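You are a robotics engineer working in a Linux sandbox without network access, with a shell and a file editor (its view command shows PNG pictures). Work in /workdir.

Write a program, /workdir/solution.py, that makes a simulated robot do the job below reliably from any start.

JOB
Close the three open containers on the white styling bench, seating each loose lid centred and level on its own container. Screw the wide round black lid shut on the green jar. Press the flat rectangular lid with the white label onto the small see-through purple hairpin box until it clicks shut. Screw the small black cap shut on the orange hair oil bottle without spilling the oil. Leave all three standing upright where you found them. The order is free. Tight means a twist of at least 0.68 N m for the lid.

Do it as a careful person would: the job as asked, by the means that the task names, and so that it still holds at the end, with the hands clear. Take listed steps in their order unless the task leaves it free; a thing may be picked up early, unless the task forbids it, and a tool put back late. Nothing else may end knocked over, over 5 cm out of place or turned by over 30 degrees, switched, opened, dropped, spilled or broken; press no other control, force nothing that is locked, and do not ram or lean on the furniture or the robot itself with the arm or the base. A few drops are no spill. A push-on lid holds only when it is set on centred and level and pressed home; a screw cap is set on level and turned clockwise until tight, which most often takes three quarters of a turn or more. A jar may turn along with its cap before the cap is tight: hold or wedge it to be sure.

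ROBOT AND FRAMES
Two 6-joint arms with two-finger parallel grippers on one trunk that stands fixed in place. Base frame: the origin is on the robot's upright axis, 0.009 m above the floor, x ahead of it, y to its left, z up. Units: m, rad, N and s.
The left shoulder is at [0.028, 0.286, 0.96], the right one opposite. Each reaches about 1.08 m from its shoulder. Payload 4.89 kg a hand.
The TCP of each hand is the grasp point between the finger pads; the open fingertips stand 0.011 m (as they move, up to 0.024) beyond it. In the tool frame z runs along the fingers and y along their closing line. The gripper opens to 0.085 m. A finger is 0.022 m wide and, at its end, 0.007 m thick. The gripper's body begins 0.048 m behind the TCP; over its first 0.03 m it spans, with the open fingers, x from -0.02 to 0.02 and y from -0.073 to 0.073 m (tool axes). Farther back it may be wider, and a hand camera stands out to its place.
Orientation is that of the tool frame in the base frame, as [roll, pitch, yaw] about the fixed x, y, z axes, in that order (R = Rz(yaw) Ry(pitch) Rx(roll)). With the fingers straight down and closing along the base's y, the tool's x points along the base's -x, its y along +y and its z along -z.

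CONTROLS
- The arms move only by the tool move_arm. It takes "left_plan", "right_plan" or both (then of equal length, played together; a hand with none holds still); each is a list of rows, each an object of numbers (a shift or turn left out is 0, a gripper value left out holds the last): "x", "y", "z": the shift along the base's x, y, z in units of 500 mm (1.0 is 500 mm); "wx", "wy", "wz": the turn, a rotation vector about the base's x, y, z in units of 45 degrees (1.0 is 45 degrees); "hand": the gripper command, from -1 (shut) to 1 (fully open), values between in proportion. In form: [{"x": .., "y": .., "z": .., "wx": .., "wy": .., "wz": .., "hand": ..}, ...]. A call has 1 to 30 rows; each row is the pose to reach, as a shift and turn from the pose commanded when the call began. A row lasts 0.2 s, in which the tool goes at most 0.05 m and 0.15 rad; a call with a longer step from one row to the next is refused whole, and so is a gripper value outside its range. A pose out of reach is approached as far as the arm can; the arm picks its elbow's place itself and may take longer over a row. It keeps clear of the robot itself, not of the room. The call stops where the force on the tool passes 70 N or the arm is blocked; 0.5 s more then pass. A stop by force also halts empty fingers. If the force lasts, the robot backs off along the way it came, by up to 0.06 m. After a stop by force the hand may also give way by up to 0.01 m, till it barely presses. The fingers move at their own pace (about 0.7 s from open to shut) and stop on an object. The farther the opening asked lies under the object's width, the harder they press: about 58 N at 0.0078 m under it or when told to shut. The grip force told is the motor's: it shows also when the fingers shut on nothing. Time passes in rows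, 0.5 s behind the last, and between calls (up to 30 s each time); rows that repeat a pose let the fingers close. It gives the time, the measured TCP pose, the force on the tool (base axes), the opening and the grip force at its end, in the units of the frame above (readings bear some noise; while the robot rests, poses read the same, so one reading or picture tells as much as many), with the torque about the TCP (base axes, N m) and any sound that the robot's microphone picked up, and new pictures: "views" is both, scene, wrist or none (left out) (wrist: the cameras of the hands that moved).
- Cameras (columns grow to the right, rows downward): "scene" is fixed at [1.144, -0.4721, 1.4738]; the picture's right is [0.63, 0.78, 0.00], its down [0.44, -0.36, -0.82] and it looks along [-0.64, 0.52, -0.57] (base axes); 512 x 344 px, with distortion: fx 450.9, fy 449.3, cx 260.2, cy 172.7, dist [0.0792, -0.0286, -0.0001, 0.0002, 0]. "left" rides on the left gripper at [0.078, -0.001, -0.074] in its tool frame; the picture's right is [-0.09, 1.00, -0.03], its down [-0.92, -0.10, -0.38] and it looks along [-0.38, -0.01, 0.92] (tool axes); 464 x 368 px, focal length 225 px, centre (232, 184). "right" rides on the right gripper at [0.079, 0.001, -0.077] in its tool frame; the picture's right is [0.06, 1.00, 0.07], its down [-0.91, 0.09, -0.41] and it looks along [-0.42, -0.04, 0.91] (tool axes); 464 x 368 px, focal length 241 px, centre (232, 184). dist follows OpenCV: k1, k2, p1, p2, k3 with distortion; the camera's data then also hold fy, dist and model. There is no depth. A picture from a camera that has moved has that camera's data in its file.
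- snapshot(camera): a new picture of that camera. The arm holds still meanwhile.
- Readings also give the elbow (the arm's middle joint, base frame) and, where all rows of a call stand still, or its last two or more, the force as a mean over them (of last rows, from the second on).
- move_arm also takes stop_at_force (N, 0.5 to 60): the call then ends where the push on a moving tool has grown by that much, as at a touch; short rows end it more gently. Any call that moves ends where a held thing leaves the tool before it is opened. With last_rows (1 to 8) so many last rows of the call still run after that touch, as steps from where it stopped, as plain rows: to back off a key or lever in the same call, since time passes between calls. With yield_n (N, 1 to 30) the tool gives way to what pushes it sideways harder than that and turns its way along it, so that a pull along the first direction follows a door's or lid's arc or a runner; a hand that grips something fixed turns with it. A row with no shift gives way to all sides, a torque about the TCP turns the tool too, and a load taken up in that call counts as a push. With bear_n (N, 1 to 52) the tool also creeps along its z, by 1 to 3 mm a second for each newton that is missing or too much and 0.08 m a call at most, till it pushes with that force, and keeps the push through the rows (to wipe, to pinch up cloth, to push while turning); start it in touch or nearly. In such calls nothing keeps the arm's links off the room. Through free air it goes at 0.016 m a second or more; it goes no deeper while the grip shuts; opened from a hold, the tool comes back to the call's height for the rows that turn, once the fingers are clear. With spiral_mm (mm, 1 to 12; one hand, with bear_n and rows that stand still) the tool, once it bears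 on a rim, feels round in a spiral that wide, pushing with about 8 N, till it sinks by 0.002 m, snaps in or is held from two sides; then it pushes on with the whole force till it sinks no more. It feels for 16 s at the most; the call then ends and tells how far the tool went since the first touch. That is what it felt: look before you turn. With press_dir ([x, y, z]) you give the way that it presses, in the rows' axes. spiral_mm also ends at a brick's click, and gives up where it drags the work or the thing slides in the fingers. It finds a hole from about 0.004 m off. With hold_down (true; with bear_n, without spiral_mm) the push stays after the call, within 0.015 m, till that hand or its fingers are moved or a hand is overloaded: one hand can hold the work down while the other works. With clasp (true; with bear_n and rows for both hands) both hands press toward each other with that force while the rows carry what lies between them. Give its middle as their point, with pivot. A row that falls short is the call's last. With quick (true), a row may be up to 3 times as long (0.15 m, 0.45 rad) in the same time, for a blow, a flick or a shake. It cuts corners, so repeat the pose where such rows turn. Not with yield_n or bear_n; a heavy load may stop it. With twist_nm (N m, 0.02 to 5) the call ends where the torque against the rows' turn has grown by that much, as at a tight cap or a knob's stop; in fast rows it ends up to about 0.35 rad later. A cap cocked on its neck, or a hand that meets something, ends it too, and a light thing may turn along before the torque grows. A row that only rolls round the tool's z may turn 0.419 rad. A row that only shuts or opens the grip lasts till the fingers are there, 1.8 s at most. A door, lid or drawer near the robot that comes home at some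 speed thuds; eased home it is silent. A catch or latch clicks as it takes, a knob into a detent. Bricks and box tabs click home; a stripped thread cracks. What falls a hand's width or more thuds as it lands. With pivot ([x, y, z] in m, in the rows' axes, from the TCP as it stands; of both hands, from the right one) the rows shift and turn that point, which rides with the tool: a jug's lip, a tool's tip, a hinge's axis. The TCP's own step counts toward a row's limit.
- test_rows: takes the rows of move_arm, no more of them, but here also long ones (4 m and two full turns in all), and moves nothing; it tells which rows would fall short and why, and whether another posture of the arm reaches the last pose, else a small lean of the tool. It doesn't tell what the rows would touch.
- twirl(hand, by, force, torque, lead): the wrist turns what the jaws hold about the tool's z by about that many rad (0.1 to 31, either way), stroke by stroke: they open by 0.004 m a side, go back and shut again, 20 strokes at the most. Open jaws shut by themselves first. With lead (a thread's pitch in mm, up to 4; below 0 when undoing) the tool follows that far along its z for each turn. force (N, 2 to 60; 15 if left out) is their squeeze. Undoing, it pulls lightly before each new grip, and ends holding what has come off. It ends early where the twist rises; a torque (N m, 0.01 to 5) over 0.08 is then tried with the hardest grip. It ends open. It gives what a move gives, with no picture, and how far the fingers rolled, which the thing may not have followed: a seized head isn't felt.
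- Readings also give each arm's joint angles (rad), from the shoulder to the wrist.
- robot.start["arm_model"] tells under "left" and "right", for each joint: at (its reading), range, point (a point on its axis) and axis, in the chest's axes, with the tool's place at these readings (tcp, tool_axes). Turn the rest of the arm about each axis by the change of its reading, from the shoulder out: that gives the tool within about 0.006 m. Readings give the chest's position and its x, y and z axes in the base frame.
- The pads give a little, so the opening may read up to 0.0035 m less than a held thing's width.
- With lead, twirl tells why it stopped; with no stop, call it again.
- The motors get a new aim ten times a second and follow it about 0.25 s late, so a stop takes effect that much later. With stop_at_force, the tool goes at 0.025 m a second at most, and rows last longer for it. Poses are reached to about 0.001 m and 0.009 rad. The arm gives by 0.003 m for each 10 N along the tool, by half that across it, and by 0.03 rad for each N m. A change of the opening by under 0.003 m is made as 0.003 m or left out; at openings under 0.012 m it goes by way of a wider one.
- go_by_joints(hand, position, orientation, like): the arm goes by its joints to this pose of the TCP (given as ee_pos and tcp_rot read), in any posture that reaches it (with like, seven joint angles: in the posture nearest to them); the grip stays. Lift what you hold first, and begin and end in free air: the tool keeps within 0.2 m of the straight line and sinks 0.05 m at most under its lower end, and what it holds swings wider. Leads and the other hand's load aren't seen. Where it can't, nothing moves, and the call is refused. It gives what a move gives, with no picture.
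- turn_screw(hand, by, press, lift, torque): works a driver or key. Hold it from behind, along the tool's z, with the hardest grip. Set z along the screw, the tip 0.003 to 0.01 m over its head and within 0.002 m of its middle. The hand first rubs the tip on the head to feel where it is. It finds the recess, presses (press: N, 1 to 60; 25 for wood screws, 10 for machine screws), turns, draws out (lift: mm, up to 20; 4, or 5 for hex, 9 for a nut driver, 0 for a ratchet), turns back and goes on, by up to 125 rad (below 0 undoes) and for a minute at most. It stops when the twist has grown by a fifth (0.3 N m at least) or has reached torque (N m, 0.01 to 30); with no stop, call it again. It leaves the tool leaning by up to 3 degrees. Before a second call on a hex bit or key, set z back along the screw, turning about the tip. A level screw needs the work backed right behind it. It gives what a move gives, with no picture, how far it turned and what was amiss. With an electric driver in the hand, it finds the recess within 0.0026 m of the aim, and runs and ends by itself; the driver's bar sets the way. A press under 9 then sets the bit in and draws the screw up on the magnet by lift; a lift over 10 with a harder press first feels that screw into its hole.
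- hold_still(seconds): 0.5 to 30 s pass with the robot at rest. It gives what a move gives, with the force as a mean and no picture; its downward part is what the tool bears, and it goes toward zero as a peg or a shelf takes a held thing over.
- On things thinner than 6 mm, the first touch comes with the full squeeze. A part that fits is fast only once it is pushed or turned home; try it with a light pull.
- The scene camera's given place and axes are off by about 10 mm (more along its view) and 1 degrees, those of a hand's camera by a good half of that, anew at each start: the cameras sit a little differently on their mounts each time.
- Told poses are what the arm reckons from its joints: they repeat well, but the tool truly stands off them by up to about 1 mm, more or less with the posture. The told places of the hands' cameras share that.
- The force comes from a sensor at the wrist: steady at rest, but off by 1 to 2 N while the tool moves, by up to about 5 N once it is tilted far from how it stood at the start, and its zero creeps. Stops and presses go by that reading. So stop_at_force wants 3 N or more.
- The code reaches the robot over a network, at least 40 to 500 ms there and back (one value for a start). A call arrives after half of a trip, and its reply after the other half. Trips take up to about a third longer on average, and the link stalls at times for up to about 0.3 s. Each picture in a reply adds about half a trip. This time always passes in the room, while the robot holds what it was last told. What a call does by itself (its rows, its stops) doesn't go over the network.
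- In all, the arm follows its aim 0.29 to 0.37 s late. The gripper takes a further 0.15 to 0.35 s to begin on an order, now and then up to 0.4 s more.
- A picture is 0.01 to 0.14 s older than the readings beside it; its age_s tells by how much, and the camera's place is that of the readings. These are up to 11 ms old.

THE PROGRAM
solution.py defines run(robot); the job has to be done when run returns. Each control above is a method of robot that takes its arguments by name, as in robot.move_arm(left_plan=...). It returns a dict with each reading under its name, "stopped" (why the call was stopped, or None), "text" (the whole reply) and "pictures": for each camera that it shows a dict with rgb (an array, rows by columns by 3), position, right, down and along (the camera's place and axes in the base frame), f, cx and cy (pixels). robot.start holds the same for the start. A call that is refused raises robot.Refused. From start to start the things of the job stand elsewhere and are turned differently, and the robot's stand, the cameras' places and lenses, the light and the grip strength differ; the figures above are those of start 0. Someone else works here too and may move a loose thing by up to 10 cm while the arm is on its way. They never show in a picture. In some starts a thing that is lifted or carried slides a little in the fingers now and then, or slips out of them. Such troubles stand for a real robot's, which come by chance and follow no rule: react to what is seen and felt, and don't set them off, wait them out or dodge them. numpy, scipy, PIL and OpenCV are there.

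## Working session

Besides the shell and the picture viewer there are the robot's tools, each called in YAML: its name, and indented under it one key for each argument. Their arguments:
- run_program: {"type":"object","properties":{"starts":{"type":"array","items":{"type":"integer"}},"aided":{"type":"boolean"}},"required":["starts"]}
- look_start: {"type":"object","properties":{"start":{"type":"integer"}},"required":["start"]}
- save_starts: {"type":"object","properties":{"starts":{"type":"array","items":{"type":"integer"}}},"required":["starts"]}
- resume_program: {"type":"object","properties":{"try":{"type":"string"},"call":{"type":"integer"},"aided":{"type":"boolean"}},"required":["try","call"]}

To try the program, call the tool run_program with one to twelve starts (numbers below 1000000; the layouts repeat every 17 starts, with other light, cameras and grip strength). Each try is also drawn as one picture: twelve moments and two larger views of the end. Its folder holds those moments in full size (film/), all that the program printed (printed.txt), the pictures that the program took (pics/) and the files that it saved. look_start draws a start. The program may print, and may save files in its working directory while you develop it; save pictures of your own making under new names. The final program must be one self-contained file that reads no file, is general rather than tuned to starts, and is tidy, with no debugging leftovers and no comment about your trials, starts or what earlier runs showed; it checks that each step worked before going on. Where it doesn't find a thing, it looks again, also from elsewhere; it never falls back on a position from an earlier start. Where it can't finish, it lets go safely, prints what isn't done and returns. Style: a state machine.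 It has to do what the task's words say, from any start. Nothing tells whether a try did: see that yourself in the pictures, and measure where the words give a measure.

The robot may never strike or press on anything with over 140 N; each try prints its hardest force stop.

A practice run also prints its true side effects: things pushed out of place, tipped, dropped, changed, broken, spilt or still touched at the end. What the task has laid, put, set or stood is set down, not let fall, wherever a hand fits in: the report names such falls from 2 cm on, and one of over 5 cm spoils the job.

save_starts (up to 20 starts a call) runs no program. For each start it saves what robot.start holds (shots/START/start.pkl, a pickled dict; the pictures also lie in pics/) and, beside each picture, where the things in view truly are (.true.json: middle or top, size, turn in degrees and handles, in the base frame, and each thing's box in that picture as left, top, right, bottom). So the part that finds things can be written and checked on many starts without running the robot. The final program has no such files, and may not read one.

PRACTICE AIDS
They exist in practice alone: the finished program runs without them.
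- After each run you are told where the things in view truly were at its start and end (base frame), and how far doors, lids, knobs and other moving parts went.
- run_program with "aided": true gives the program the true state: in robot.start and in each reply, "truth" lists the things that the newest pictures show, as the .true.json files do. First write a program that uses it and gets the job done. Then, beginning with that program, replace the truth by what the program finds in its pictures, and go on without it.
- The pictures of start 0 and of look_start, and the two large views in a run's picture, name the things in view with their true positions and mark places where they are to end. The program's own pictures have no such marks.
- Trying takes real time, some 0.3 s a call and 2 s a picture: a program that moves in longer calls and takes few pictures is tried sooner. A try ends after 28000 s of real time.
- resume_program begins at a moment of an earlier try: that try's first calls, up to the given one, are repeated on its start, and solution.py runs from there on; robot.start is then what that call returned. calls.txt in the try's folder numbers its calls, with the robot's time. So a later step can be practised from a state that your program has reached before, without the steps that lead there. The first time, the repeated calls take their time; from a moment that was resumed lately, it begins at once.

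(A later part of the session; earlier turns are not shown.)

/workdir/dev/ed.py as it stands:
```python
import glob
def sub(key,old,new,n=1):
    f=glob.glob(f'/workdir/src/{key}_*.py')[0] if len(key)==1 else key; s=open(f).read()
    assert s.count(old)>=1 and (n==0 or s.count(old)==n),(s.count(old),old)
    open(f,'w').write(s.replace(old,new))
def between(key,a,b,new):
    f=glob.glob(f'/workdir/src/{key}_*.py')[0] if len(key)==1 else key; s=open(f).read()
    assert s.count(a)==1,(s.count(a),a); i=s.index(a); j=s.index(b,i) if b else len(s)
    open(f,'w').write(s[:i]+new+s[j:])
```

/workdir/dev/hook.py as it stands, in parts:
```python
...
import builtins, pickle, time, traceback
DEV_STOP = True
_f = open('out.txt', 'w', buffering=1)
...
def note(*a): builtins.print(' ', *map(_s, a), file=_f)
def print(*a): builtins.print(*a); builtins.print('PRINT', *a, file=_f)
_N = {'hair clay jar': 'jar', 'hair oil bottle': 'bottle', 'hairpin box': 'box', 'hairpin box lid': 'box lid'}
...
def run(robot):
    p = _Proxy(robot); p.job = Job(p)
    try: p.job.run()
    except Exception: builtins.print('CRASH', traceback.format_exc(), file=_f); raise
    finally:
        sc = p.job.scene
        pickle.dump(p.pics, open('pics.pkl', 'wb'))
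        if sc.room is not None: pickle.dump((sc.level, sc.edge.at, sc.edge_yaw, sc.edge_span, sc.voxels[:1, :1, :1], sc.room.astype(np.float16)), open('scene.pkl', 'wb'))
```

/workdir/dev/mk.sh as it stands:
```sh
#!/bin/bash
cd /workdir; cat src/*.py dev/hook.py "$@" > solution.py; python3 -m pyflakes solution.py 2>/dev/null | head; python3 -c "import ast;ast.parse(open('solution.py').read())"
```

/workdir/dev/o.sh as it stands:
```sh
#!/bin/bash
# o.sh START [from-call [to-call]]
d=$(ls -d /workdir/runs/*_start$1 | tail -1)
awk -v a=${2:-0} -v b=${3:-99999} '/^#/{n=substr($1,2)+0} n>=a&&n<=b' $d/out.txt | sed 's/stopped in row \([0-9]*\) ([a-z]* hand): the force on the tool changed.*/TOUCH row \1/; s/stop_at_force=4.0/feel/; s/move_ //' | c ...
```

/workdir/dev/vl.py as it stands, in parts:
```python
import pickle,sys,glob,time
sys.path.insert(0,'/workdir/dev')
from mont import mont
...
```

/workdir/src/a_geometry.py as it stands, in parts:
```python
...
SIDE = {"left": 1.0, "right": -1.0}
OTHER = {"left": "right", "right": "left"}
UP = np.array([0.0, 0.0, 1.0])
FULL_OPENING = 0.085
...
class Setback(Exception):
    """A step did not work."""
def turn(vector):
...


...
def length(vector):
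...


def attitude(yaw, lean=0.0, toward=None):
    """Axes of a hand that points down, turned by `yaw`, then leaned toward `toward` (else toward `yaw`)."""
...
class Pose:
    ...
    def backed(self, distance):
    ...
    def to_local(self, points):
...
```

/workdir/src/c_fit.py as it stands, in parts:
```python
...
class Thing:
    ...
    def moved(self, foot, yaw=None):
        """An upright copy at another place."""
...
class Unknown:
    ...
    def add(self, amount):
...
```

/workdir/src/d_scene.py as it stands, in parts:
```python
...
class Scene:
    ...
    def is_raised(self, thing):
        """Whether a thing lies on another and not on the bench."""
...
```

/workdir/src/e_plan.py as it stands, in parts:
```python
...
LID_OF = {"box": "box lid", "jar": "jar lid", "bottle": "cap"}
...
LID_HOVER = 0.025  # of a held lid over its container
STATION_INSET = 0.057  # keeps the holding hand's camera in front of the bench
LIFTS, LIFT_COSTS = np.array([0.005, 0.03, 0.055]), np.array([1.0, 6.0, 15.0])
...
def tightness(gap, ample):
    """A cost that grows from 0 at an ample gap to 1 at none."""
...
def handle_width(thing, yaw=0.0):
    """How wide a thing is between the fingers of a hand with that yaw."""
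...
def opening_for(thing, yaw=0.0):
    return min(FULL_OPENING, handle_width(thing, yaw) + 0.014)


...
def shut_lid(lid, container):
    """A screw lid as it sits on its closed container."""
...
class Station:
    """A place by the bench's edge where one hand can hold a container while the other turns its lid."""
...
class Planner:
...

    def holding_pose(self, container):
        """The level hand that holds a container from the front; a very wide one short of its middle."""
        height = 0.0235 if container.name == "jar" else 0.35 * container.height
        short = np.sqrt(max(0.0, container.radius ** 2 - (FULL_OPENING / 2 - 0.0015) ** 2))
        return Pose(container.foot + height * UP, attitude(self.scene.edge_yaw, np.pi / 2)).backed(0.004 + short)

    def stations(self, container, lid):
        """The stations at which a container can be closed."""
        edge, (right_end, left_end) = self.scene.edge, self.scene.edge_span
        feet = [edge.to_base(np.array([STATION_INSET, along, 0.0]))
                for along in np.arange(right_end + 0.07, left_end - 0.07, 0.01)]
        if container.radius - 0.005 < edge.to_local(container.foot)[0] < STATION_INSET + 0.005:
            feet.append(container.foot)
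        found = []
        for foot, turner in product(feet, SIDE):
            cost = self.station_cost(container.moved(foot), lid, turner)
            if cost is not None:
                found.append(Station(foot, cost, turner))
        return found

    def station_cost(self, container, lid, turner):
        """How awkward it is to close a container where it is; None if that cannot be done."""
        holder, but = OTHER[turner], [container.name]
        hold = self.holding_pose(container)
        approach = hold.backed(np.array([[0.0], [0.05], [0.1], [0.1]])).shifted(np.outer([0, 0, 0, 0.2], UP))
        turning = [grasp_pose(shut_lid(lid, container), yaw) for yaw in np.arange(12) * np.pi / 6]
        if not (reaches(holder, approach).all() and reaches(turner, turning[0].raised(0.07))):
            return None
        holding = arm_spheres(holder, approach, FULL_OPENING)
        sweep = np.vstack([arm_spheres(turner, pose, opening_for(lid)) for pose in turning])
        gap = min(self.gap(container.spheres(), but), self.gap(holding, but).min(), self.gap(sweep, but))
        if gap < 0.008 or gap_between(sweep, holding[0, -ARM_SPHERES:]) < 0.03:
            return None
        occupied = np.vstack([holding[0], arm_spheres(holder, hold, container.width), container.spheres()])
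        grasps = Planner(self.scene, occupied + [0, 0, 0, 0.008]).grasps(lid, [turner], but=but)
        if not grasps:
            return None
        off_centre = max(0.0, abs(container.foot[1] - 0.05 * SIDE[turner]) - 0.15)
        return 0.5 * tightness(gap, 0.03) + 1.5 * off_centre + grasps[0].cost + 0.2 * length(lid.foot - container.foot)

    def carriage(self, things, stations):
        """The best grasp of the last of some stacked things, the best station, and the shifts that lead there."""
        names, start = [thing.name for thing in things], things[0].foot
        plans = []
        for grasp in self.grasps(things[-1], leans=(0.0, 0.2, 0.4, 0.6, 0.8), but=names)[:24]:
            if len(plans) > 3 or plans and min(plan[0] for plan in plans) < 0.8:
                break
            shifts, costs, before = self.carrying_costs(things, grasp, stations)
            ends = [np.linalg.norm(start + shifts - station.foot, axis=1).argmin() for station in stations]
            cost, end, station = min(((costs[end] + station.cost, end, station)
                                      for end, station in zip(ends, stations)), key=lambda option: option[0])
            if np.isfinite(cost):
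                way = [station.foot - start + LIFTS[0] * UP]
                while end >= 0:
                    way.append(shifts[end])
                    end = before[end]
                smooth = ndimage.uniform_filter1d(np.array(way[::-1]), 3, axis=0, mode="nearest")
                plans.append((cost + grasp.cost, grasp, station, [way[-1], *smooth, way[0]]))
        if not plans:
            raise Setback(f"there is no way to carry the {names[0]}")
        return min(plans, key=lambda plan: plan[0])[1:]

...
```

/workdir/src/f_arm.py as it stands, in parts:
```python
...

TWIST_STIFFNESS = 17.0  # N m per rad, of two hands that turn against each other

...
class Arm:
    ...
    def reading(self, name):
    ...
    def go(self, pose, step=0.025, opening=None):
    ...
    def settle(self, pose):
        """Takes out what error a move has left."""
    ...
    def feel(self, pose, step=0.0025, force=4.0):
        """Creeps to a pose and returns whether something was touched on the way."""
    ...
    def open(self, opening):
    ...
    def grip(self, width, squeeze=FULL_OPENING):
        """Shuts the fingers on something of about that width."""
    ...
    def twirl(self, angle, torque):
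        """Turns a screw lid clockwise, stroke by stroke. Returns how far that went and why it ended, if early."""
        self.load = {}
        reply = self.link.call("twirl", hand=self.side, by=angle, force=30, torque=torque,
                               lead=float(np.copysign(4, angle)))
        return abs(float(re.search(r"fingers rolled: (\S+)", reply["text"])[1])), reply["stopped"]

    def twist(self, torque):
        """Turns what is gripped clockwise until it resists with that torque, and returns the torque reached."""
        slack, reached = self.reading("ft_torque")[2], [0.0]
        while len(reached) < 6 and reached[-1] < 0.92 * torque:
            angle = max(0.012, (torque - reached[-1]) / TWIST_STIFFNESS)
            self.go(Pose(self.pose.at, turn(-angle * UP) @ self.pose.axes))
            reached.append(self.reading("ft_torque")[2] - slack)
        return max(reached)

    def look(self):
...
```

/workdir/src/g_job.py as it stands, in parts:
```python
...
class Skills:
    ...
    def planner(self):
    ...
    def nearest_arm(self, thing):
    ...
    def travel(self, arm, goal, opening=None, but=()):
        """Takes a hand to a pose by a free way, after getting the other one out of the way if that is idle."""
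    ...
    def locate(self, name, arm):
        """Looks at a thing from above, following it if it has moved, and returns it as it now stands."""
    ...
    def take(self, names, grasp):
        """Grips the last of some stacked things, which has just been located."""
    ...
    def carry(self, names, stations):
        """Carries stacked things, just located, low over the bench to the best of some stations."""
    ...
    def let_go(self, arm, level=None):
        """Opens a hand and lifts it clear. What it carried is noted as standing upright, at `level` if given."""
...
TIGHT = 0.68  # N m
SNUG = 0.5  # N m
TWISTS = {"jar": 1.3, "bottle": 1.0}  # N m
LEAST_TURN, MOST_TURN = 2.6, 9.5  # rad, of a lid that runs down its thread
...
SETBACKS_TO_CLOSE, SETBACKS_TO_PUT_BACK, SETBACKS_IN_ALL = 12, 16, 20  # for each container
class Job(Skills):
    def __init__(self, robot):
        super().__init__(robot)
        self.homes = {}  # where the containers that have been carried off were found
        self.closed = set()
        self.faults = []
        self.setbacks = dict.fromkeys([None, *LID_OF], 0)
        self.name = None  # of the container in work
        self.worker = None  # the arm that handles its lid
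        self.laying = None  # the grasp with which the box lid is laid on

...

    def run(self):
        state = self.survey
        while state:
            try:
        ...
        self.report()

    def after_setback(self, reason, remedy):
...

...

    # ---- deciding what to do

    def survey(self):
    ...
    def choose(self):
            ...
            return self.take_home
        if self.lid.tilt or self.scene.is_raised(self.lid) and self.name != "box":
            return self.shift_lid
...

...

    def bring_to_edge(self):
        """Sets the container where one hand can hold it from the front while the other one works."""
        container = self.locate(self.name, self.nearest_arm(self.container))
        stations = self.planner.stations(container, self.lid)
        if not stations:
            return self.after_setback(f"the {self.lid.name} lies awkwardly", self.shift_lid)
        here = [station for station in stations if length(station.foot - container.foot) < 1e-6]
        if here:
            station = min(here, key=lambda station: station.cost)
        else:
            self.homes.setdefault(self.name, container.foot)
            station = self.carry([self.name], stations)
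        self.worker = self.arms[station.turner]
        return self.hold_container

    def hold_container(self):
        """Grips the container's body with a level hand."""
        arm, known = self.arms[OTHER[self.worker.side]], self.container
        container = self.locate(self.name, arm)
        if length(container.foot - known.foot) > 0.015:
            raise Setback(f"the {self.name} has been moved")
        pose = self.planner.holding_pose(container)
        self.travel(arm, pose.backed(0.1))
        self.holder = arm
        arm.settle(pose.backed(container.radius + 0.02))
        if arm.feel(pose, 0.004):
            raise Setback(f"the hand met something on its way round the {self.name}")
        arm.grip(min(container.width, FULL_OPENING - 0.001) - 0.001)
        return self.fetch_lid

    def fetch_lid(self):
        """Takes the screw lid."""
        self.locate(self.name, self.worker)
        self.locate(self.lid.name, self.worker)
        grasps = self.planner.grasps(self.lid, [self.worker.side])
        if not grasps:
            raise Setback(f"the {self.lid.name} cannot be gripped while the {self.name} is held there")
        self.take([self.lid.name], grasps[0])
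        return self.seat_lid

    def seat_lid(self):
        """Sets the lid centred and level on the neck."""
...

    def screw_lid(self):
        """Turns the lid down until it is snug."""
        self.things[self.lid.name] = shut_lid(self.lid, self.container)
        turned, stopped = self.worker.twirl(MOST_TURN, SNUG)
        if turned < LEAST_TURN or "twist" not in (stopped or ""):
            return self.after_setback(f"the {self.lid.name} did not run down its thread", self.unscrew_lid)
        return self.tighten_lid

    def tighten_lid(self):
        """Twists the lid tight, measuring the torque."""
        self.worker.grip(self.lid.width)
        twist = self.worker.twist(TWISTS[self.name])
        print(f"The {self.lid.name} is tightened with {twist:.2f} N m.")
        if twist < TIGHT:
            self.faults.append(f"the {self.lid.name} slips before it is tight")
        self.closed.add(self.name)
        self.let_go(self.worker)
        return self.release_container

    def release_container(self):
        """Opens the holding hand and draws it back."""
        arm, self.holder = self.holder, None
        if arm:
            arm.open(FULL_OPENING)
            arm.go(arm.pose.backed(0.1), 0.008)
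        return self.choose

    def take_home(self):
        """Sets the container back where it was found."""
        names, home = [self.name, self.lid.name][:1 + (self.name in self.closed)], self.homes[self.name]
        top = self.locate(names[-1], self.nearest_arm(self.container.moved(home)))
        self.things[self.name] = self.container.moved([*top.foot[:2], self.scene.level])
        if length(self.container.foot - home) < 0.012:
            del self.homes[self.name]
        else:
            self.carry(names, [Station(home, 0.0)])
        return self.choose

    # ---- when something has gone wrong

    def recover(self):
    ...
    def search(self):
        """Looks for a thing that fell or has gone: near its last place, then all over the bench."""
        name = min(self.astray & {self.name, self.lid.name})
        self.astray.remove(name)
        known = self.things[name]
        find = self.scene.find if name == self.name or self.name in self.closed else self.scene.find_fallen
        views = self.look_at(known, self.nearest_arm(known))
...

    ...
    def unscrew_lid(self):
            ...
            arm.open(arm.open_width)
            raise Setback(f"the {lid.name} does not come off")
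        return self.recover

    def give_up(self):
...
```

run_program:
  starts: [1,4,7,9,11,14]
  aided: true

```text
start 1: the program ran to its end; ended at 583 s after 258 calls; force stops 0; side effects: none; picture: runs/018_start1/film.png
truly, at the start (base frame, m): hair clay jar middle [0.87, -0.141, 0.824], turned 46.0 degrees; hairpin box middle [0.889, -0.484, 0.818], turned -84.0 degrees; hair oil bottle middle [0.757, 0.154, 0.861], turned -103.0 degrees; lid middle [0.733, 0.244, 0.808], turned -104.0 degrees; lid middle [0.721, -0.017, 0.805], turned -90.0 degrees; brush pot middle [0.718, -0.517, 0.871], turned 78.0 degrees; hairpin box lid middle [0.733, -0.129, 0.801], turned -135.0 degrees
truly, at the end (base frame, m): hair clay jar middle [0.87, -0.142, 0.824], turned 42.0 degrees; hairpin box middle [0.889, -0.484, 0.818], turned -84.0 degrees; hair oil bottle middle [0.757, 0.155, 0.861], turned -108.0 degrees; brush pot middle [0.718, -0.517, 0.871], turned 78.0 degrees; hairpin box lid middle [0.889, -0.484, 0.841], turned -84.0 degrees; lid middle [0.757, 0.155, 0.918], turned -18.0 degrees; hairpin middle [0.889, -0.484, 0.803], turned -85.0 degrees; hairpin middle [0.901, -0.483, 0.803], turned -81.0 degrees
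truly, parts that move: teal straightener arm turns from -6 (shut) to 0 (open) degrees: -6 at the start, -6 to -6 on the way, -6 at the end; curling tong lever turns from 0 (shut) to 22 (open) degrees: -0 at the start, -0 to -0 on the way, -0 at the end; curling tong switch turns from -10 (shut) to 10 (open) degrees: -10 at the start, -10 to -10 on the way, -10 at the end; brush drawer slides from 0 (shut) to 407 (open) mm: 0 at the start, 0 to 0 on the way, 0 at the end; teal clip jaw turns from 0 (shut) to 32 (open) degrees: -0 at the start, -0 to -0 on the way, -0 at the end; teal straightener switch turns from -10 (shut) to 10 (open) degrees: -10 at the start, -10 to -10 on the way, -10 at the end; purple clip jaw turns from 0 (shut) to 32 (open) degrees: -0 at the start, -0 to -0 on the way, -0 at the end; orange clip jaw turns from 0 (shut) to 32 (open) degrees: -0 at the start, -0 to -0 on the way, -0 at the end
The jar lid is tightened with 1.21 N m.
The cap is tightened with 0.97 N m.
All three are closed and in their places.

start 4: the program ran to its end; ended at 784 s after 372 calls; force stops 0; side effects: wax green was pushed out of place; picture: runs/018_start4/film.png
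truly, at the start (base frame, m): hair clay jar middle [0.877, -0.011, 0.945], turned -177.0 degrees; hairpin box middle [0.85, -0.232, 0.937], turned 162.0 degrees; hair oil bottle middle [0.757, -0.062, 0.987], turned -86.0 degrees; hairpin box lid middle [0.742, -0.175, 0.918], turned -101.0 degrees; brush pot middle [0.81, -0.412, 0.992], turned 34.0 degrees
truly, at the end (base frame, m): hair clay jar middle [0.819, 0.275, 0.945], turned 127.0 degrees; hairpin box middle [0.85, -0.232, 0.937], turned 162.0 degrees; hair oil bottle middle [0.757, -0.062, 0.987], turned -86.0 degrees; brush pot middle [0.81, -0.412, 0.992], turned 34.0 degrees; lid middle [0.819, 0.275, 0.97], turned -22.0 degrees; lid middle [0.856, 0.324, 0.926], turned -54.0 degrees
truly, parts that move: purple clip jaw turns from 0 (shut) to 32 (open) degrees: -0 at the start, -0 to -0 on the way, -0 at the end; teal clip jaw turns from 0 (shut) to 32 (open) degrees: -0 at the start, -0 to -0 on the way, -0 at the end; teal straightener arm turns from -6 (shut) to 0 (open) degrees: -6 at the start, -6 to -6 on the way, -6 at the end; curling tong lever turns from 0 (shut) to 22 (open) degrees: -0 at the start, -0 to -0 on the way, -0 at the end; curling tong switch turns from -10 (shut) to 10 (open) degrees: -10 at the start, -10 to -10 on the way, -10 at the end; teal straightener switch turns from -10 (shut) to 10 (open) degrees: -10 at the start, -10 to -10 on the way, -10 at the end; orange clip jaw turns from 0 (shut) to 32 (open) degrees: -0 at the start, -0 to -0 on the way, -0 at the end; roller drawer slides from 0 (shut) to 401 (open) mm: 0 at the start, 0 to 0 on the way, 0 at the end
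Setback: the jar lid did not run down its thread
Setback: the left fingers shut to 0.0000 m instead of 0.0773 m
Setback: the left fingers shut to 0.0000 m instead of 0.0773 m
Setback: the left hand was stopped: stopped in row 9 (left hand): the held thing left the tool; the commanded pose is now the measured one
Setback: the jar is not near the place where it was
Setback: the jar is nowhere to be seen
Setback: the jar is not near the place where it was
Setback: the jar is nowhere to be seen
Setback: the jar is not near the place where it was
Setback: the jar is nowhere to be seen
Setback: the cap lies awkwardly
Setback: the cap cannot be gripped where it lies
Setback: the cap lies awkwardly
Setback: the cap cannot be gripped where it lies
Setback: the cap lies awkwardly
Setback: the cap cannot be gripped where it lies
Setback: the cap lies awkwardly
Setback: the cap cannot be gripped where it lies
Setback: the cap lies awkwardly
Setback: the cap cannot be gripped where it lies
Setback: the cap lies awkwardly
Setback: the cap cannot be gripped where it lies
Not done: the jar is not closed; the bottle is not closed; the jar is not back in its place.

start 7: the program ran to its end; ended at 555 s after 212 calls; force stops 0; side effects: none; picture: runs/018_start7/film.png
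truly, at the start (base frame, m): hair clay jar middle [0.861, -0.101, 0.801], turned -72.0 degrees; hairpin box middle [0.721, -0.388, 0.794], turned -50.0 degrees; hair oil bottle middle [0.72, 0.077, 0.837], turned 80.0 degrees; hairpin middle [0.721, -0.388, 0.78], turned -51.0 degrees; hairpin middle [0.729, -0.381, 0.78], turned -47.0 degrees; brush pot middle [0.75, -0.627, 0.845], turned 116.0 degrees; hairpin box lid middle [0.784, -0.262, 0.778], turned -74.0 degrees; hair roller middle [0.911, -0.533, 0.795], turned 123.0 degrees; lid middle [0.833, 0.051, 0.785], turned -83.0 degrees; hair roller middle [0.946, -0.493, 0.795], turned -133.0 degrees; lid middle [0.766, -0.033, 0.782], turned -107.0 degrees
truly, at the end (base frame, m): hair clay jar middle [0.861, -0.1, 0.801], turned -81.0 degrees; hairpin box middle [0.721, -0.388, 0.794], turned -50.0 degrees; hair oil bottle middle [0.716, 0.077, 0.837], turned 67.0 degrees; hairpin box lid middle [0.721, -0.388, 0.817], turned -50.0 degrees; brush pot middle [0.75, -0.627, 0.845], turned 116.0 degrees
truly, parts that move: teal straightener switch turns from -10 (shut) to 10 (open) degrees: -10 at the start, -10 to -10 on the way, -10 at the end; teal straightener arm turns from -6 (shut) to 0 (open) degrees: -6 at the start, -6 to -6 on the way, -6 at the end; curling tong switch turns from -10 (shut) to 10 (open) degrees: -10 at the start, -10 to -10 on the way, -10 at the end; curling tong lever turns from 0 (shut) to 22 (open) degrees: -0 at the start, -0 to -0 on the way, -0 at the end; brush drawer slides from 0 (shut) to 368 (open) mm: 0 at the start, 0 to 0 on the way, 0 at the end; purple clip jaw turns from 0 (shut) to 32 (open) degrees: -0 at the start, -0 to -0 on the way, -0 at the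 end; teal clip jaw turns from 0 (shut) to 32 (open) degrees: -0 at the start, -0 to -0 on the way, -0 at the end; orange clip jaw turns from 0 (shut) to 32 (open) degrees: -0 at the start, -0 to -0 on the way, -0 at the end
The jar lid is tightened with 1.40 N m.
The cap is tightened with 0.93 N m.
All three are closed and in their places.

start 9: the program ran to its end; ended at 564 s after 254 calls; force stops 0; side effects: none; picture: runs/018_start9/film.png
truly, at the start (base frame, m): hair clay jar middle [0.861, -0.145, 0.921], turned 162.0 degrees; hairpin box middle [0.667, -0.325, 0.914], turned -43.0 degrees; hair oil bottle middle [0.878, 0.306, 0.963], turned -19.0 degrees; hairpin middle [0.66, -0.333, 0.898], turned -48.0 degrees; hairpin middle [0.668, -0.325, 0.898], turned -44.0 degrees; hairpin box lid middle [0.699, -0.222, 0.896], turned -109.0 degrees
truly, at the end (base frame, m): hair clay jar middle [0.861, -0.144, 0.921], turned 159.0 degrees; hairpin box middle [0.666, -0.325, 0.914], turned -43.0 degrees; hair oil bottle middle [0.878, 0.306, 0.963], turned -18.0 degrees; hairpin box lid middle [0.666, -0.325, 0.941], turned 137.0 degrees; lid middle [0.878, 0.306, 1.026], turned -6.0 degrees
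truly, parts that move: purple clip jaw turns from 0 (shut) to 32 (open) degrees: -0 at the start, -0 to -0 on the way, -0 at the end; teal clip jaw turns from 0 (shut) to 32 (open) degrees: -0 at the start, -0 to -0 on the way, -0 at the end; teal straightener arm turns from -6 (shut) to 0 (open) degrees: -6 at the start, -6 to -6 on the way, -6 at the end; curling tong lever turns from 0 (shut) to 22 (open) degrees: -0 at the start, -0 to -0 on the way, -0 at the end; teal straightener switch turns from -10 (shut) to 10 (open) degrees: -10 at the start, -10 to -10 on the way, -10 at the end; curling tong switch turns from -10 (shut) to 10 (open) degrees: -10 at the start, -10 to -10 on the way, -10 at the end; brush drawer slides from 0 (shut) to 405 (open) mm: 0 at the start, 0 to 0 on the way, 0 at the end; orange clip jaw turns from 0 (shut) to 32 (open) degrees: -0 at the start, -0 to -0 on the way, -0 at the end
The jar lid is tightened with 1.43 N m.
The cap is tightened with 0.96 N m.
All three are closed and in their places.

start 11: the program ran to its end; ended at 654 s after 241 calls; force stops 0; side effects: none; picture: runs/018_start11/film.png
truly, at the start (base frame, m): hair clay jar middle [0.891, -0.061, 0.813], turned -149.0 degrees; hairpin box middle [0.859, -0.252, 0.807], turned 79.0 degrees; hair oil bottle middle [0.904, 0.05, 0.85], turned -96.0 degrees; hairpin box lid middle [0.749, -0.243, 0.791], turned -124.0 degrees; brush pot middle [0.758, 0.041, 0.859], turned 63.0 degrees; lid middle [0.762, 0.164, 0.797], turned -78.0 degrees; hairpin middle [0.847, -0.25, 0.792], turned 82.0 degrees; hairpin middle [0.858, -0.252, 0.792], turned 78.0 degrees; hairpin middle [0.87, -0.254, 0.792], turned 74.0 degrees; lid middle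 [0.761, -0.095, 0.795], turned -87.0 degrees
truly, at the end (base frame, m): hair clay jar middle [0.891, -0.061, 0.813], turned -155.0 degrees; hairpin box middle [0.859, -0.253, 0.807], turned 79.0 degrees; hair oil bottle middle [0.904, 0.05, 0.85], turned -106.0 degrees
truly, parts that move: teal straightener arm turns from -6 (shut) to 0 (open) degrees: -6 at the start, -6 to -6 on the way, -6 at the end; teal straightener switch turns from -10 (shut) to 10 (open) degrees: -10 at the start, -10 to -10 on the way, -10 at the end; curling tong lever turns from 0 (shut) to 22 (open) degrees: -0 at the start, -0 to -0 on the way, -0 at the end; curling tong switch turns from -10 (shut) to 10 (open) degrees: -10 at the start, -10 to -10 on the way, -10 at the end; brush drawer slides from 0 (shut) to 394 (open) mm: 0 at the start, 0 to 0 on the way, 0 at the end; purple clip jaw turns from 0 (shut) to 32 (open) degrees: -0 at the start, -0 to -0 on the way, -0 at the end; orange clip jaw turns from 0 (shut) to 32 (open) degrees: -0 at the start, -0 to -0 on the way, -0 at the end; teal clip jaw turns from 0 (shut) to 32 (open) degrees: -0 at the start, -0 to -0 on the way, -0 at the end
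The jar lid is tightened with 1.22 N m.
The cap is tightened with 0.97 N m.
All three are closed and in their places.

start 14: the program ran to its end; ended at 578 s after 253 calls; force stops 0; side effects: none; picture: runs/018_start14/film.png
truly, at the start (base frame, m): hair clay jar middle [0.887, -0.016, 0.937], turned -8.0 degrees; hairpin box middle [0.746, -0.384, 0.93], turned -41.0 degrees; hair oil bottle middle [0.856, 0.082, 0.98], turned 79.0 degrees; hairpin middle [0.739, -0.393, 0.913], turned -46.0 degrees; hairpin middle [0.746, -0.384, 0.913], turned -42.0 degrees; hairpin middle [0.754, -0.375, 0.913], turned -38.0 degrees; hairpin box lid middle [0.778, -0.286, 0.911], turned -74.0 degrees
truly, at the end (base frame, m): hair clay jar middle [0.888, -0.015, 0.937], turned -12.0 degrees; hairpin box middle [0.746, -0.384, 0.93], turned -41.0 degrees; hair oil bottle middle [0.854, 0.082, 0.98], turned 71.0 degrees; hairpin box lid middle [0.746, -0.384, 0.957], turned -41.0 degrees; hairpin middle [0.739, -0.393, 0.913], turned -46.0 degrees
truly, parts that move: teal clip jaw turns from 0 (shut) to 32 (open) degrees: -0 at the start, -0 to -0 on the way, -0 at the end; purple clip jaw turns from 0 (shut) to 32 (open) degrees: -0 at the start, -0 to -0 on the way, -0 at the end; teal straightener arm turns from -6 (shut) to 0 (open) degrees: -6 at the start, -6 to -6 on the way, -6 at the end; teal straightener switch turns from -10 (shut) to 10 (open) degrees: -10 at the start, -10 to -10 on the way, -10 at the end; curling tong lever turns from 0 (shut) to 22 (open) degrees: -0 at the start, -0 to -0 on the way, -0 at the end; curling tong switch turns from -10 (shut) to 10 (open) degrees: -10 at the start, -10 to -10 on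 the way, -10 at the end; orange clip jaw turns from 0 (shut) to 32 (open) degrees: -0 at the start, -0 to -0 on the way, -0 at the end; roller drawer slides from 0 (shut) to 409 (open) mm: 0 at the start, 0 to 0 on the way, 0 at the end
The jar lid is tightened with 1.41 N m.
The cap is tightened with 0.98 N m.
All three are closed and in their places.
```

```bash
cd /workdir && n=$(grep -n 'STATE hold_container jar' runs/018_start4/out.txt | head -1 | cut -d: -f1); dev/o.sh 4 | tail -n +$n | head -110 | cut -c1-230
```

```text
  STATE hold_container jar
#103 l n18  t=212 p(539.4 479.6 1184.6) yaw-0 l0.2 F(-1.0 0.5 -0.4) Tz-0.02 w84.4 g0
#104 r n21  t=217 p(633.6 100.3 1129.1) yaw77 l45.7 F(2.6 1.4 1.7) Tz0.08 w85.1 g0
#105 look r TRUE jar[751 208 915-975 y-177 t0]
#106 r n28  t=224 p(703.6 163.1 1129.9) yaw-103 l22.9 F(0.9 0.6 1.0) Tz0.00 w85.1 g0
#107 look r
#108 r n30  t=231 p(635.3 211.6 962.4) yaw-2 l90.2 F(7.3 1.2 6.3) Tz-0.17 w85.1 g0
#109 r n2  t=232 p(635.4 211.9 938.8) yaw-2 l90.1 F(6.1 1.3 6.7) Tz-0.22 w85.1 g0
#110 r n3  t=233 p(673.2 211.0 937.8) yaw-2 l90.1 F(5.9 1.9 6.0) Tz-0.30 w85.1 g0
#111 r n2  t=235 p(672.2 210.7 939.0) yaw-2 l90.1 F(6.1 1.7 6.8) Tz-0.27 w85.1 g0
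#112 r n16 feel t=239 p(735.3 208.7 938.1) yaw-2 l90.0 F(5.6 1.8 6.9) Tz-0.29 w85.1 g0
#113 r n1  t=241 p(735.3 209.2 937.9) yaw-2 l90.0 F(5.8 1.5 6.1) Tz-0.24 w81.0 g31
  STATE fetch_lid jar
#114 l n13  t=244 p(751.8 209.1 1129.8) yaw77 l0.4 F(-1.0 0.8 0.7) Tz0.00 w84.4 g0
#115 look l TRUE jar[752 208 915-975 y-178 t0]
#116 l n25  t=250 p(751.8 209.1 1129.5) yaw-103 l0.2 F(-0.8 0.7 0.1) Tz-0.01 w84.4 g0
#117 look l
#118 l n7  t=252 p(762.4 80.5 1130.2) yaw-103 l0.2 F(-1.0 0.8 0.6) Tz0.00 w84.4 g0
#119 look l
#120 l n24  t=258 p(762.2 80.8 1129.3) yaw77 l0.4 F(-0.8 0.7 0.3) Tz0.00 w84.4 g0
#121 look l
#122 l n1  t=260 p(762.2 80.8 1129.4) yaw77 l0.4 F(-0.8 0.6 0.1) Tz0.00 w84.4 g0
#123 l n23  t=265 p(762.6 81.0 977.8) yaw-32 l0.1 F(-0.1 0.3 -0.3) Tz0.01 w84.4 g0
#124 look l
  confirm jar lid 0.86 (-0.1 0.1 0.0)
#125 l n7 feel t=267 p(762.1 81.9 946.6) yaw-31 l0.2 F(-1.0 0.5 0.3) Tz0.02 w84.4 g0
#126 l n2  t=268 p(761.9 80.8 947.7) yaw-31 l0.2 F(-0.9 0.5 -0.2) Tz0.01 w84.4 g0
#127 l n2  t=270 p(763.2 80.8 947.9) yaw-32 l0.4 F(-1.3 0.2 -0.2) Tz-0.01 w84.4 g0
#128 l n4 feel t=271 p(761.8 81.6 931.4) yaw-32 l0.4 F(-1.2 0.4 1.0) Tz0.00 w84.4 g0
#129 l n1  t=273 p(761.7 81.5 931.5) yaw-32 l0.4 F(-1.0 0.3 0.9) Tz0.00 w76.2 g32
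#130 look l
  gripped 0.84 (0.1 -0.2 0.0) (-0.9 -0.1 16.7) 77.26
  STATE seat_lid jar
#131 l n10  t=276 p(750.9 208.1 1015.8) yaw-32 l0.1 F(-1.1 -0.2 -0.4) Tz-0.01 w76.2 g31
#132 look l TRUE jar lid[752 208 999-1016 y-57 t0]
  load jar lid 0.81 0.79 (0.4 0.0 -0.4) 0.82
#133 l n7 feel t=279 p(750.8 208.1 996.4) yaw-32 l0.5 F(-1.3 0.7 0.6) Tz-0.01 w76.2 g31
#134 l n2  t=280 p(750.0 208.8 995.4) yaw-32 l0.6 F(-0.5 -0.2 0.5) Tz0.01 w76.2 g32
#135 l n2  t=281 p(750.7 208.2 996.4) yaw-32 l0.1 F(-1.0 0.1 0.2) Tz0.00 w76.2 g31
#136 l n21 feel t=284 p(751.0 208.4 982.0) yaw-32 l0.3 F(-0.5 0.7 1.1) Tz0.01 w76.2 g32 TOUCH row 13
  seat depth (0.5 0.1 -8.9)
  STATE screw_lid jar
#137 twirl l n0 by=9.5 force=30 torque=0.5 lead=4.0 t=304 p(759.3 207.7 985.3) yaw-135 l3.0 F(2.6 -2.8 3.5) Tz-0.04 w85.1 g0 fingers rolled: 4.416 strokes: 3 stopped: the grip shut on nothing
PRINT Setback: the jar lid did not run down its thread
  STATE unscrew_lid jar
#138 twirl l n0 by=-9.5 force=30 torque=2.6 lead=-4.0 t=305 p(760.3 207.8 986.4) yaw-135 l2.9 F(-2.0 0.6 -0.6) Tz-0.01 w20.4 g2 fingers rolled: 0.0 strokes: 0 stopped: the grip shut on nothing
#139 l n1  t=306 p(760.4 207.8 986.2) yaw-135 l3.0 F(-1.7 0.2 -0.6) Tz-0.01 w0.0 g24
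PRINT Setback: the left fingers shut to 0.0000 m instead of 0.0773 m
  STATE recover jar
#140 l n1  t=308 p(760.4 207.8 986.2) yaw-135 l3.0 F(-1.8 0.0 -0.7) Tz-0.01 w85.1 g0
#141 l n4  t=309 p(760.3 207.8 1031.2) yaw-135 l3.0 F(-1.2 0.4 -1.0) Tz-0.02 w85.1 g0
  STATE release_container jar
#142 r n1  t=311 p(732.3 210.2 936.6) yaw-1 l90.3 F(6.4 2.1 6.3) Tz-0.30 w85.1 g0
#143 r n14  t=315 p(631.9 212.3 935.9) yaw-1 l90.3 F(6.3 1.3 6.3) Tz-0.20 w85.1 g0
  STATE choose jar
  STATE shift_lid jar
#144 l n1  t=316 p(760.3 207.8 1031.1) yaw-135 l3.0 F(-1.3 0.5 -0.8) Tz-0.02 w85.1 g0
#145 r n30  t=323 p(547.5 -421.9 1180.9) yaw0 l7.7 F(0.6 0.7 1.2) Tz-0.01 w85.1 g0
#146 r n3  t=324 p(540.0 -479.8 1185.3) yaw0 l0.3 F(0.2 0.8 -0.1) Tz0.01 w85.1 g0
#147 l n24  t=330 p(751.6 207.5 1020.6) yaw-30 l0.2 F(-1.2 0.8 0.4) Tz0.01 w85.1 g0
#148 l n2  t=331 p(751.3 208.6 1020.8) yaw-30 l0.1 F(-1.3 0.8 0.4) Tz0.02 w85.1 g0
#149 l n2  t=332 p(751.1 207.6 1020.7) yaw-30 l0.3 F(-1.0 1.0 0.1) Tz-0.01 w85.1 g0
#150 l n19 feel t=336 p(751.5 207.4 975.4) yaw-30 l0.3 F(-1.5 0.0 0.5) Tz0.00 w85.1 g0
#151 l n1  t=338 p(751.5 207.4 975.2) yaw-30 l0.3 F(-1.5 0.4 0.2) Tz0.01 w0.0 g26
PRINT Setback: the left fingers shut to 0.0000 m instead of 0.0773 m
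  STATE recover jar
#152 l n1  t=340 p(751.5 207.4 975.3) yaw-30 l0.3 F(-1.1 0.1 0.5) Tz0.01 w85.1 g0
#153 l n5  t=342 p(751.1 207.4 1020.8) yaw-30 l0.3 F(-1.4 0.1 0.2) Tz0.00 w85.1 g0
  STATE release_container jar
  STATE choose jar
  STATE search jar
#154 l n12  t=346 p(750.9 207.5 1129.6) yaw-77 l0.2 F(-0.7 0.5 0.3) Tz-0.01 w85.1 g0
#155 look l TRUE jar[817 275 915-975 y133 t0] jar lid[817 275 962-979 y-15 t0] cap[856 324 915-937 y-54 t0]
#156 l n25  t=351 p(751.8 208.0 1130.1) yaw103 l0.4 F(-1.6 0.0 0.6) Tz0.01 w85.1 g0
#157 look l
#158 l n3  t=353 p(722.3 217.3 1129.1) yaw103 l11.7 F(-0.3 0.3 0.5) Tz0.00 w85.1 g0
#159 look l
#160 l n25  t=359 p(721.1 216.4 1130.4) yaw-78 l11.5 F(-1.5 0.1 0.8) Tz0.00 w85.1 g0
#161 look l
  found jar lid (816.3 274.2 968.5) 0.00 7.99
  STATE choose jar
  STATE shift_lid jar
#162 l n1  t=362 p(721.1 216.5 1130.4) yaw-77 l11.6 F(-1.4 -0.1 0.9) Tz0.00 w85.1 g0
#163 l n21  t=367 p(816.8 274.4 1018.8) yaw25 l0.1 F(-1.1 0.6 0.6) Tz0.01 w85.1 g0
#164 l n2  t=368 p(815.9 274.4 1018.7) yaw25 l0.1 F(-1.1 0.4 0.0) Tz0.01 w85.1 g0
#165 l n2  t=369 p(816.5 273.5 1020.0) yaw25 l0.2 F(-1.6 0.5 0.1) Tz0.02 w85.1 g0
#166 l n19 feel t=374 p(816.1 274.4 974.6) yaw25 l0.2 F(-1.9 0.7 0.6) Tz0.01 w85.1 g0
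#167 l n1  t=376 p(816.1 274.1 975.0) yaw25 l0.0 F(-1.3 0.7 3.2) Tz0.02 w78.1 g32
#168 l n9 stop_at_force=8 t=379 p(816.9 274.4 1003.5) yaw25 l0.4 F(-2.0 1.0 6.5) Tz0.00 w11.1 g3 stopped in row 9 (left hand): the held thing left the tool; the commanded pose is now the measured one
PRINT Setback: the left hand was stopped: stopped in row 9 (left hand): the held thing left the tool; the commanded pose is now the measured one
  STATE recover jar
#169 l n1  t=381 p(816.6 274.4 1001.1) yaw25 l0.3 F(-0.9 0.4 0.3) Tz0.01 w85.1 g0
#170 l n4  t=383 p(816.6 274.4 1046.2) yaw25 l0.4 F(-1.3 0.9 0.3) Tz0.00 w85.1 g0
  STATE release_container jar
  STATE choose jar
  STATE search jar
#171 l n12  t=386 p(818.2 275.3 1130.2) yaw77 l0.4 F(-1.3 0.8 0.0) Tz0.02 w85.1 g0
#172 look l TRUE jar[819 275 915-975 y127 t0] jar lid[819 275 962-979 y-22 t0]
#173 l n24  t=392 p(817.9 275.2 1130.2) yaw-103 l0.6 F(-1.3 0.5 0.8) Tz0.02 w85.1 g0
#174 look l
#175 l n5  t=394 p(818.5 275.3 1129.3) yaw-77 l0.2 F(-1.3 0.9 0.7) Tz0.00 w85.1 g0
#176 look l
#177 l n25  t=400 p(818.3 274.4 1129.6) yaw103 l0.2 F(-1.4 1.1 1.2) Tz-0.01 w85.1 g0
#178 look l
  found jar lid (819.0 275.1 970.3) -0.00 0.00
  STATE choose jar
  STATE take_home jar
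#179 l n15  t=405 p(539.6 479.7 1184.8) yaw0 l0.2 F(-1.4 0.3 0.8) Tz0.00 w85.1 g0
#180 r n21  t=410 p(632.6 99.8 1129.7) yaw78 l45.6 F(2.9 0.7 1.5) Tz0.15 w85.1 g0
#181 look r
```

```bash
cd /workdir && cat > /tmp/e.py <<'EOF'
import sys; sys.path.insert(0,'/workdir/dev')
from ed import *
sub('e','''    return min(FULL_OPENING, handle_width(thing, yaw) + 0.014)''','''    opening = handle_width(thing, yaw) + 0.014
    return opening if opening < FULL_OPENING - 0.004 else FULL_OPENING''')
between('e','''    def holding_pose(''','''    def stations(''','''    def holding_pose(self, container):
        """The level hand that holds a container from the front."""
        height = 0.0235 if container.name == "jar" else 0.35 * container.height
        return Pose(container.foot + height * UP, attitude(self.scene.edge_yaw, np.pi / 2))

''')
sub('e','STATION_INSET = 0.057','STATION_INSET = 0.053')
sub('f','force=30, torque=torque','force=TWIRL_SQUEEZE, torque=torque')
sub('f','''TWIST_STIFFNESS =''','''TWIRL_SQUEEZE = 10  # N
TWIST_STIFFNESS =''')
sub('f','len(reached) < 6','len(reached) < 10')
sub('g','SNUG = 0.5','SNUG = 0.25')
sub('g','''        self.closed = set()
''','''        self.turned = {}  # for the containers whose lid has caught its thread, how far that has been turned
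        self.closed = set()
''')
sub('g','''
    def run(self):
        state''','''    stack = property(lambda self: [self.name, LID_OF[self.name]] if self.name in self.turned else [self.name])

    def run(self):
        state''')
sub('g','''    # ---- deciding what to do
''','''    def locate_container(self, arm):
        top = self.locate(self.stack[-1], arm)
        self.things[self.name] = self.container.moved([*top.foot[:2], self.scene.level])
        return self.container

    # ---- deciding what to do
''')
sub('g','''        if self.lid.tilt or self.scene.is_raised(self.lid) and self.name != "box":''','''        if self.lid.tilt or self.scene.is_raised(self.lid) and self.name not in ("box", *self.turned):''')
between('g','''    def bring_to_edge(self):''','''    def seat_lid(self):''','''    def bring_to_edge(self):
        """Sets the container where one hand can hold it from the front while the other one works."""
        container = self.locate_container(self.nearest_arm(self.container))
        stations = self.planner.stations(container, self.lid)
        if not stations:
            return self.after_setback(f"the {self.lid.name} lies awkwardly", self.shift_lid)
        here = [station for station in stations if length(station.foot - container.foot) < 1e-6]
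        if here:
            station = min(here, key=lambda station: station.cost)
        else:
            self.homes.setdefault(self.name, container.foot)
            station = self.carry(self.stack, stations)
        self.worker = self.arms[station.turner]
        return self.hold_container

    def hold_container(self):
        """Grips the container's body with a level hand."""
        arm, known = self.arms[OTHER[self.worker.side]], self.container
        container = self.locate_container(arm)
        if length(container.foot - known.foot) > 0.015:
            raise Setback(f"the {self.name} has been moved")
        self.homes.setdefault(self.name, container.foot)
        pose, width = self.planner.holding_pose(container), min(container.width, FULL_OPENING) - 0.002
        self.travel(arm, pose.backed(0.1))
        self.holder = arm
        arm.settle(pose.backed(container.radius + 0.02))
        barely_fits = container.width > FULL_OPENING - 0.005
        for short in (0.016, 0.0) if barely_fits else (0.0,):  # a first grip with the fingertips centres it
            if arm.holds:
                arm.open(FULL_OPENING)
            if arm.feel(pose.backed(short), 0.003):
                raise Setback(f"the hand met something on its way round the {self.name}")
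            arm.grip(width, 0.005 if short else 0.011)
        return self.fetch_lid

    def fetch_lid(self):
        """Takes the screw lid."""
        self.locate_container(self.worker)
        note("held at", self.holder.pose.to_local(self.container.foot) * 1e3)
        if self.holder.pose.to_local(self.container.foot)[2] > 0.03 or not self.holder.holds:
            raise Setback(f"the {self.name} is not held")
        if self.name not in self.turned:
            self.locate(self.lid.name, self.worker)
        grasps = self.planner.grasps(self.lid, [self.worker.side], but=self.stack[:-1])
        if not grasps:
            raise Setback(f"the {self.lid.name} cannot be gripped while the {self.name} is held there")
        self.take([self.lid.name], grasps[0])
        return self.screw_lid if self.name in self.turned else self.seat_lid

''')
between('g','''    def screw_lid(self):''','''    # ---- when something''','''    def screw_lid(self):
        """Turns the lid down until it is snug."""
        self.things[self.lid.name] = shut_lid(self.lid, self.container)
        angle, stopped = self.worker.twirl(MOST_TURN, SNUG)
        self.turned[self.name] = self.turned.get(self.name, 0.0) + angle
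        if not self.holder.holds or stopped and "twist" not in stopped:
            raise Setback(f"the {self.name} got away while its lid was turned")
        if not stopped or self.turned[self.name] < LEAST_TURN:
            return self.after_setback(f"the {self.lid.name} did not run down its thread", self.unscrew_lid)
        return self.tighten_lid

    def tighten_lid(self):
        """Twists the lid tight, measuring the torque."""
        self.worker.grip(self.lid.width)
        twist = self.worker.twist(TWISTS[self.name])
        self.holder.open(FULL_OPENING)
        self.let_go(self.worker)
        if twist < 1.1 * TIGHT:
            raise Setback(f"the {self.lid.name} slipped at a twist of {twist:.2f} N m")
        print(f"The {self.lid.name} is tightened with {twist:.2f} N m.")
        self.closed.add(self.name)
        return self.release_container

    def release_container(self):
        """Opens the holding hand and draws it back."""
        arm, self.holder = self.holder, None
        if arm:
            arm.open(FULL_OPENING)
            arm.go(arm.pose.backed(0.1), 0.008)
        return self.choose

    def take_home(self):
        """Sets the container back where it was found."""
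        home = self.homes[self.name]
        if length(self.locate_container(self.nearest_arm(self.container.moved(home))).foot - home) < 0.012:
            del self.homes[self.name]
        else:
            self.carry(self.stack, [Station(home, 0.0)])
        return self.choose

''')
sub('g','''        find = self.scene.find if name == self.name or self.name in self.closed else self.scene.find_fallen''','''        find = self.scene.find if name in self.stack else self.scene.find_fallen''')
sub('g','''        name = min(self.astray & {self.name, self.lid.name})
''','''        name = self.lid.name if self.lid.name in self.astray else self.name
''')
sub('g','''            raise Setback(f"the {lid.name} does not come off")
''','''            raise Setback(f"the {lid.name} does not come off")
        del self.turned[self.name]
''')
sub('f','''            reached.append(self.reading("ft_torque")[2] - slack)
''','''            reached.append(self.reading("ft_torque")[2] - slack)
        self.go(Pose(self.pose.at, turn(0.8 * reached[-1] / TWIST_STIFFNESS * UP) @ self.pose.axes))
''')
sub('e','''        holder, but = OTHER[turner], [container.name]
''','''        holder, fitted = OTHER[turner], self.scene.is_raised(lid)
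        but = [container.name, lid.name] if fitted else [container.name]
''')
sub('e','''        occupied = np.vstack(''','''        cost = 0.5 * tightness(gap, 0.03) + 1.5 * max(0.0, abs(container.foot[1] - 0.05 * SIDE[turner]) - 0.15)
        if fitted:
            return cost
        occupied = np.vstack(''')
between('e','''        if not grasps:
            return None
        off_centre''','''    def carriage(''','''        return cost + grasps[0].cost + 0.2 * length(lid.foot - container.foot) if grasps else None

''')
sub('/workdir/dev/hook.py','''    try: p.job.run()''','''    for n in LID_OF:
        if n not in DEV_ONLY: p.job.setbacks[n] = SETBACKS_TO_CLOSE
    DEV_INIT(p)
    try: p.job.run()''')
sub('/workdir/dev/hook.py','DEV_STOP = True','DEV_ONLY = LID_OF\ndef DEV_INIT(p): pass')
sub('/workdir/dev/hook.py',"def print(*a): builtins.print(*a); builtins.print('PRINT', *a, file=_f)","""_np = [0]
def print(*a):
    builtins.print('PRINT', *a, file=_f); _np[0] += 1
    if _np[0] < 7 and 'tightened' not in str(a) or 'Not done' in str(a) or 'All three' in str(a): builtins.print(*[str(x)[:90] for x in a])""")
EOF
python3 /tmp/e.py; echo 'DEV_ONLY=("jar",)' > /tmp/x.py; dev/mk.sh /tmp/x.py
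```

```text
(no output)
```

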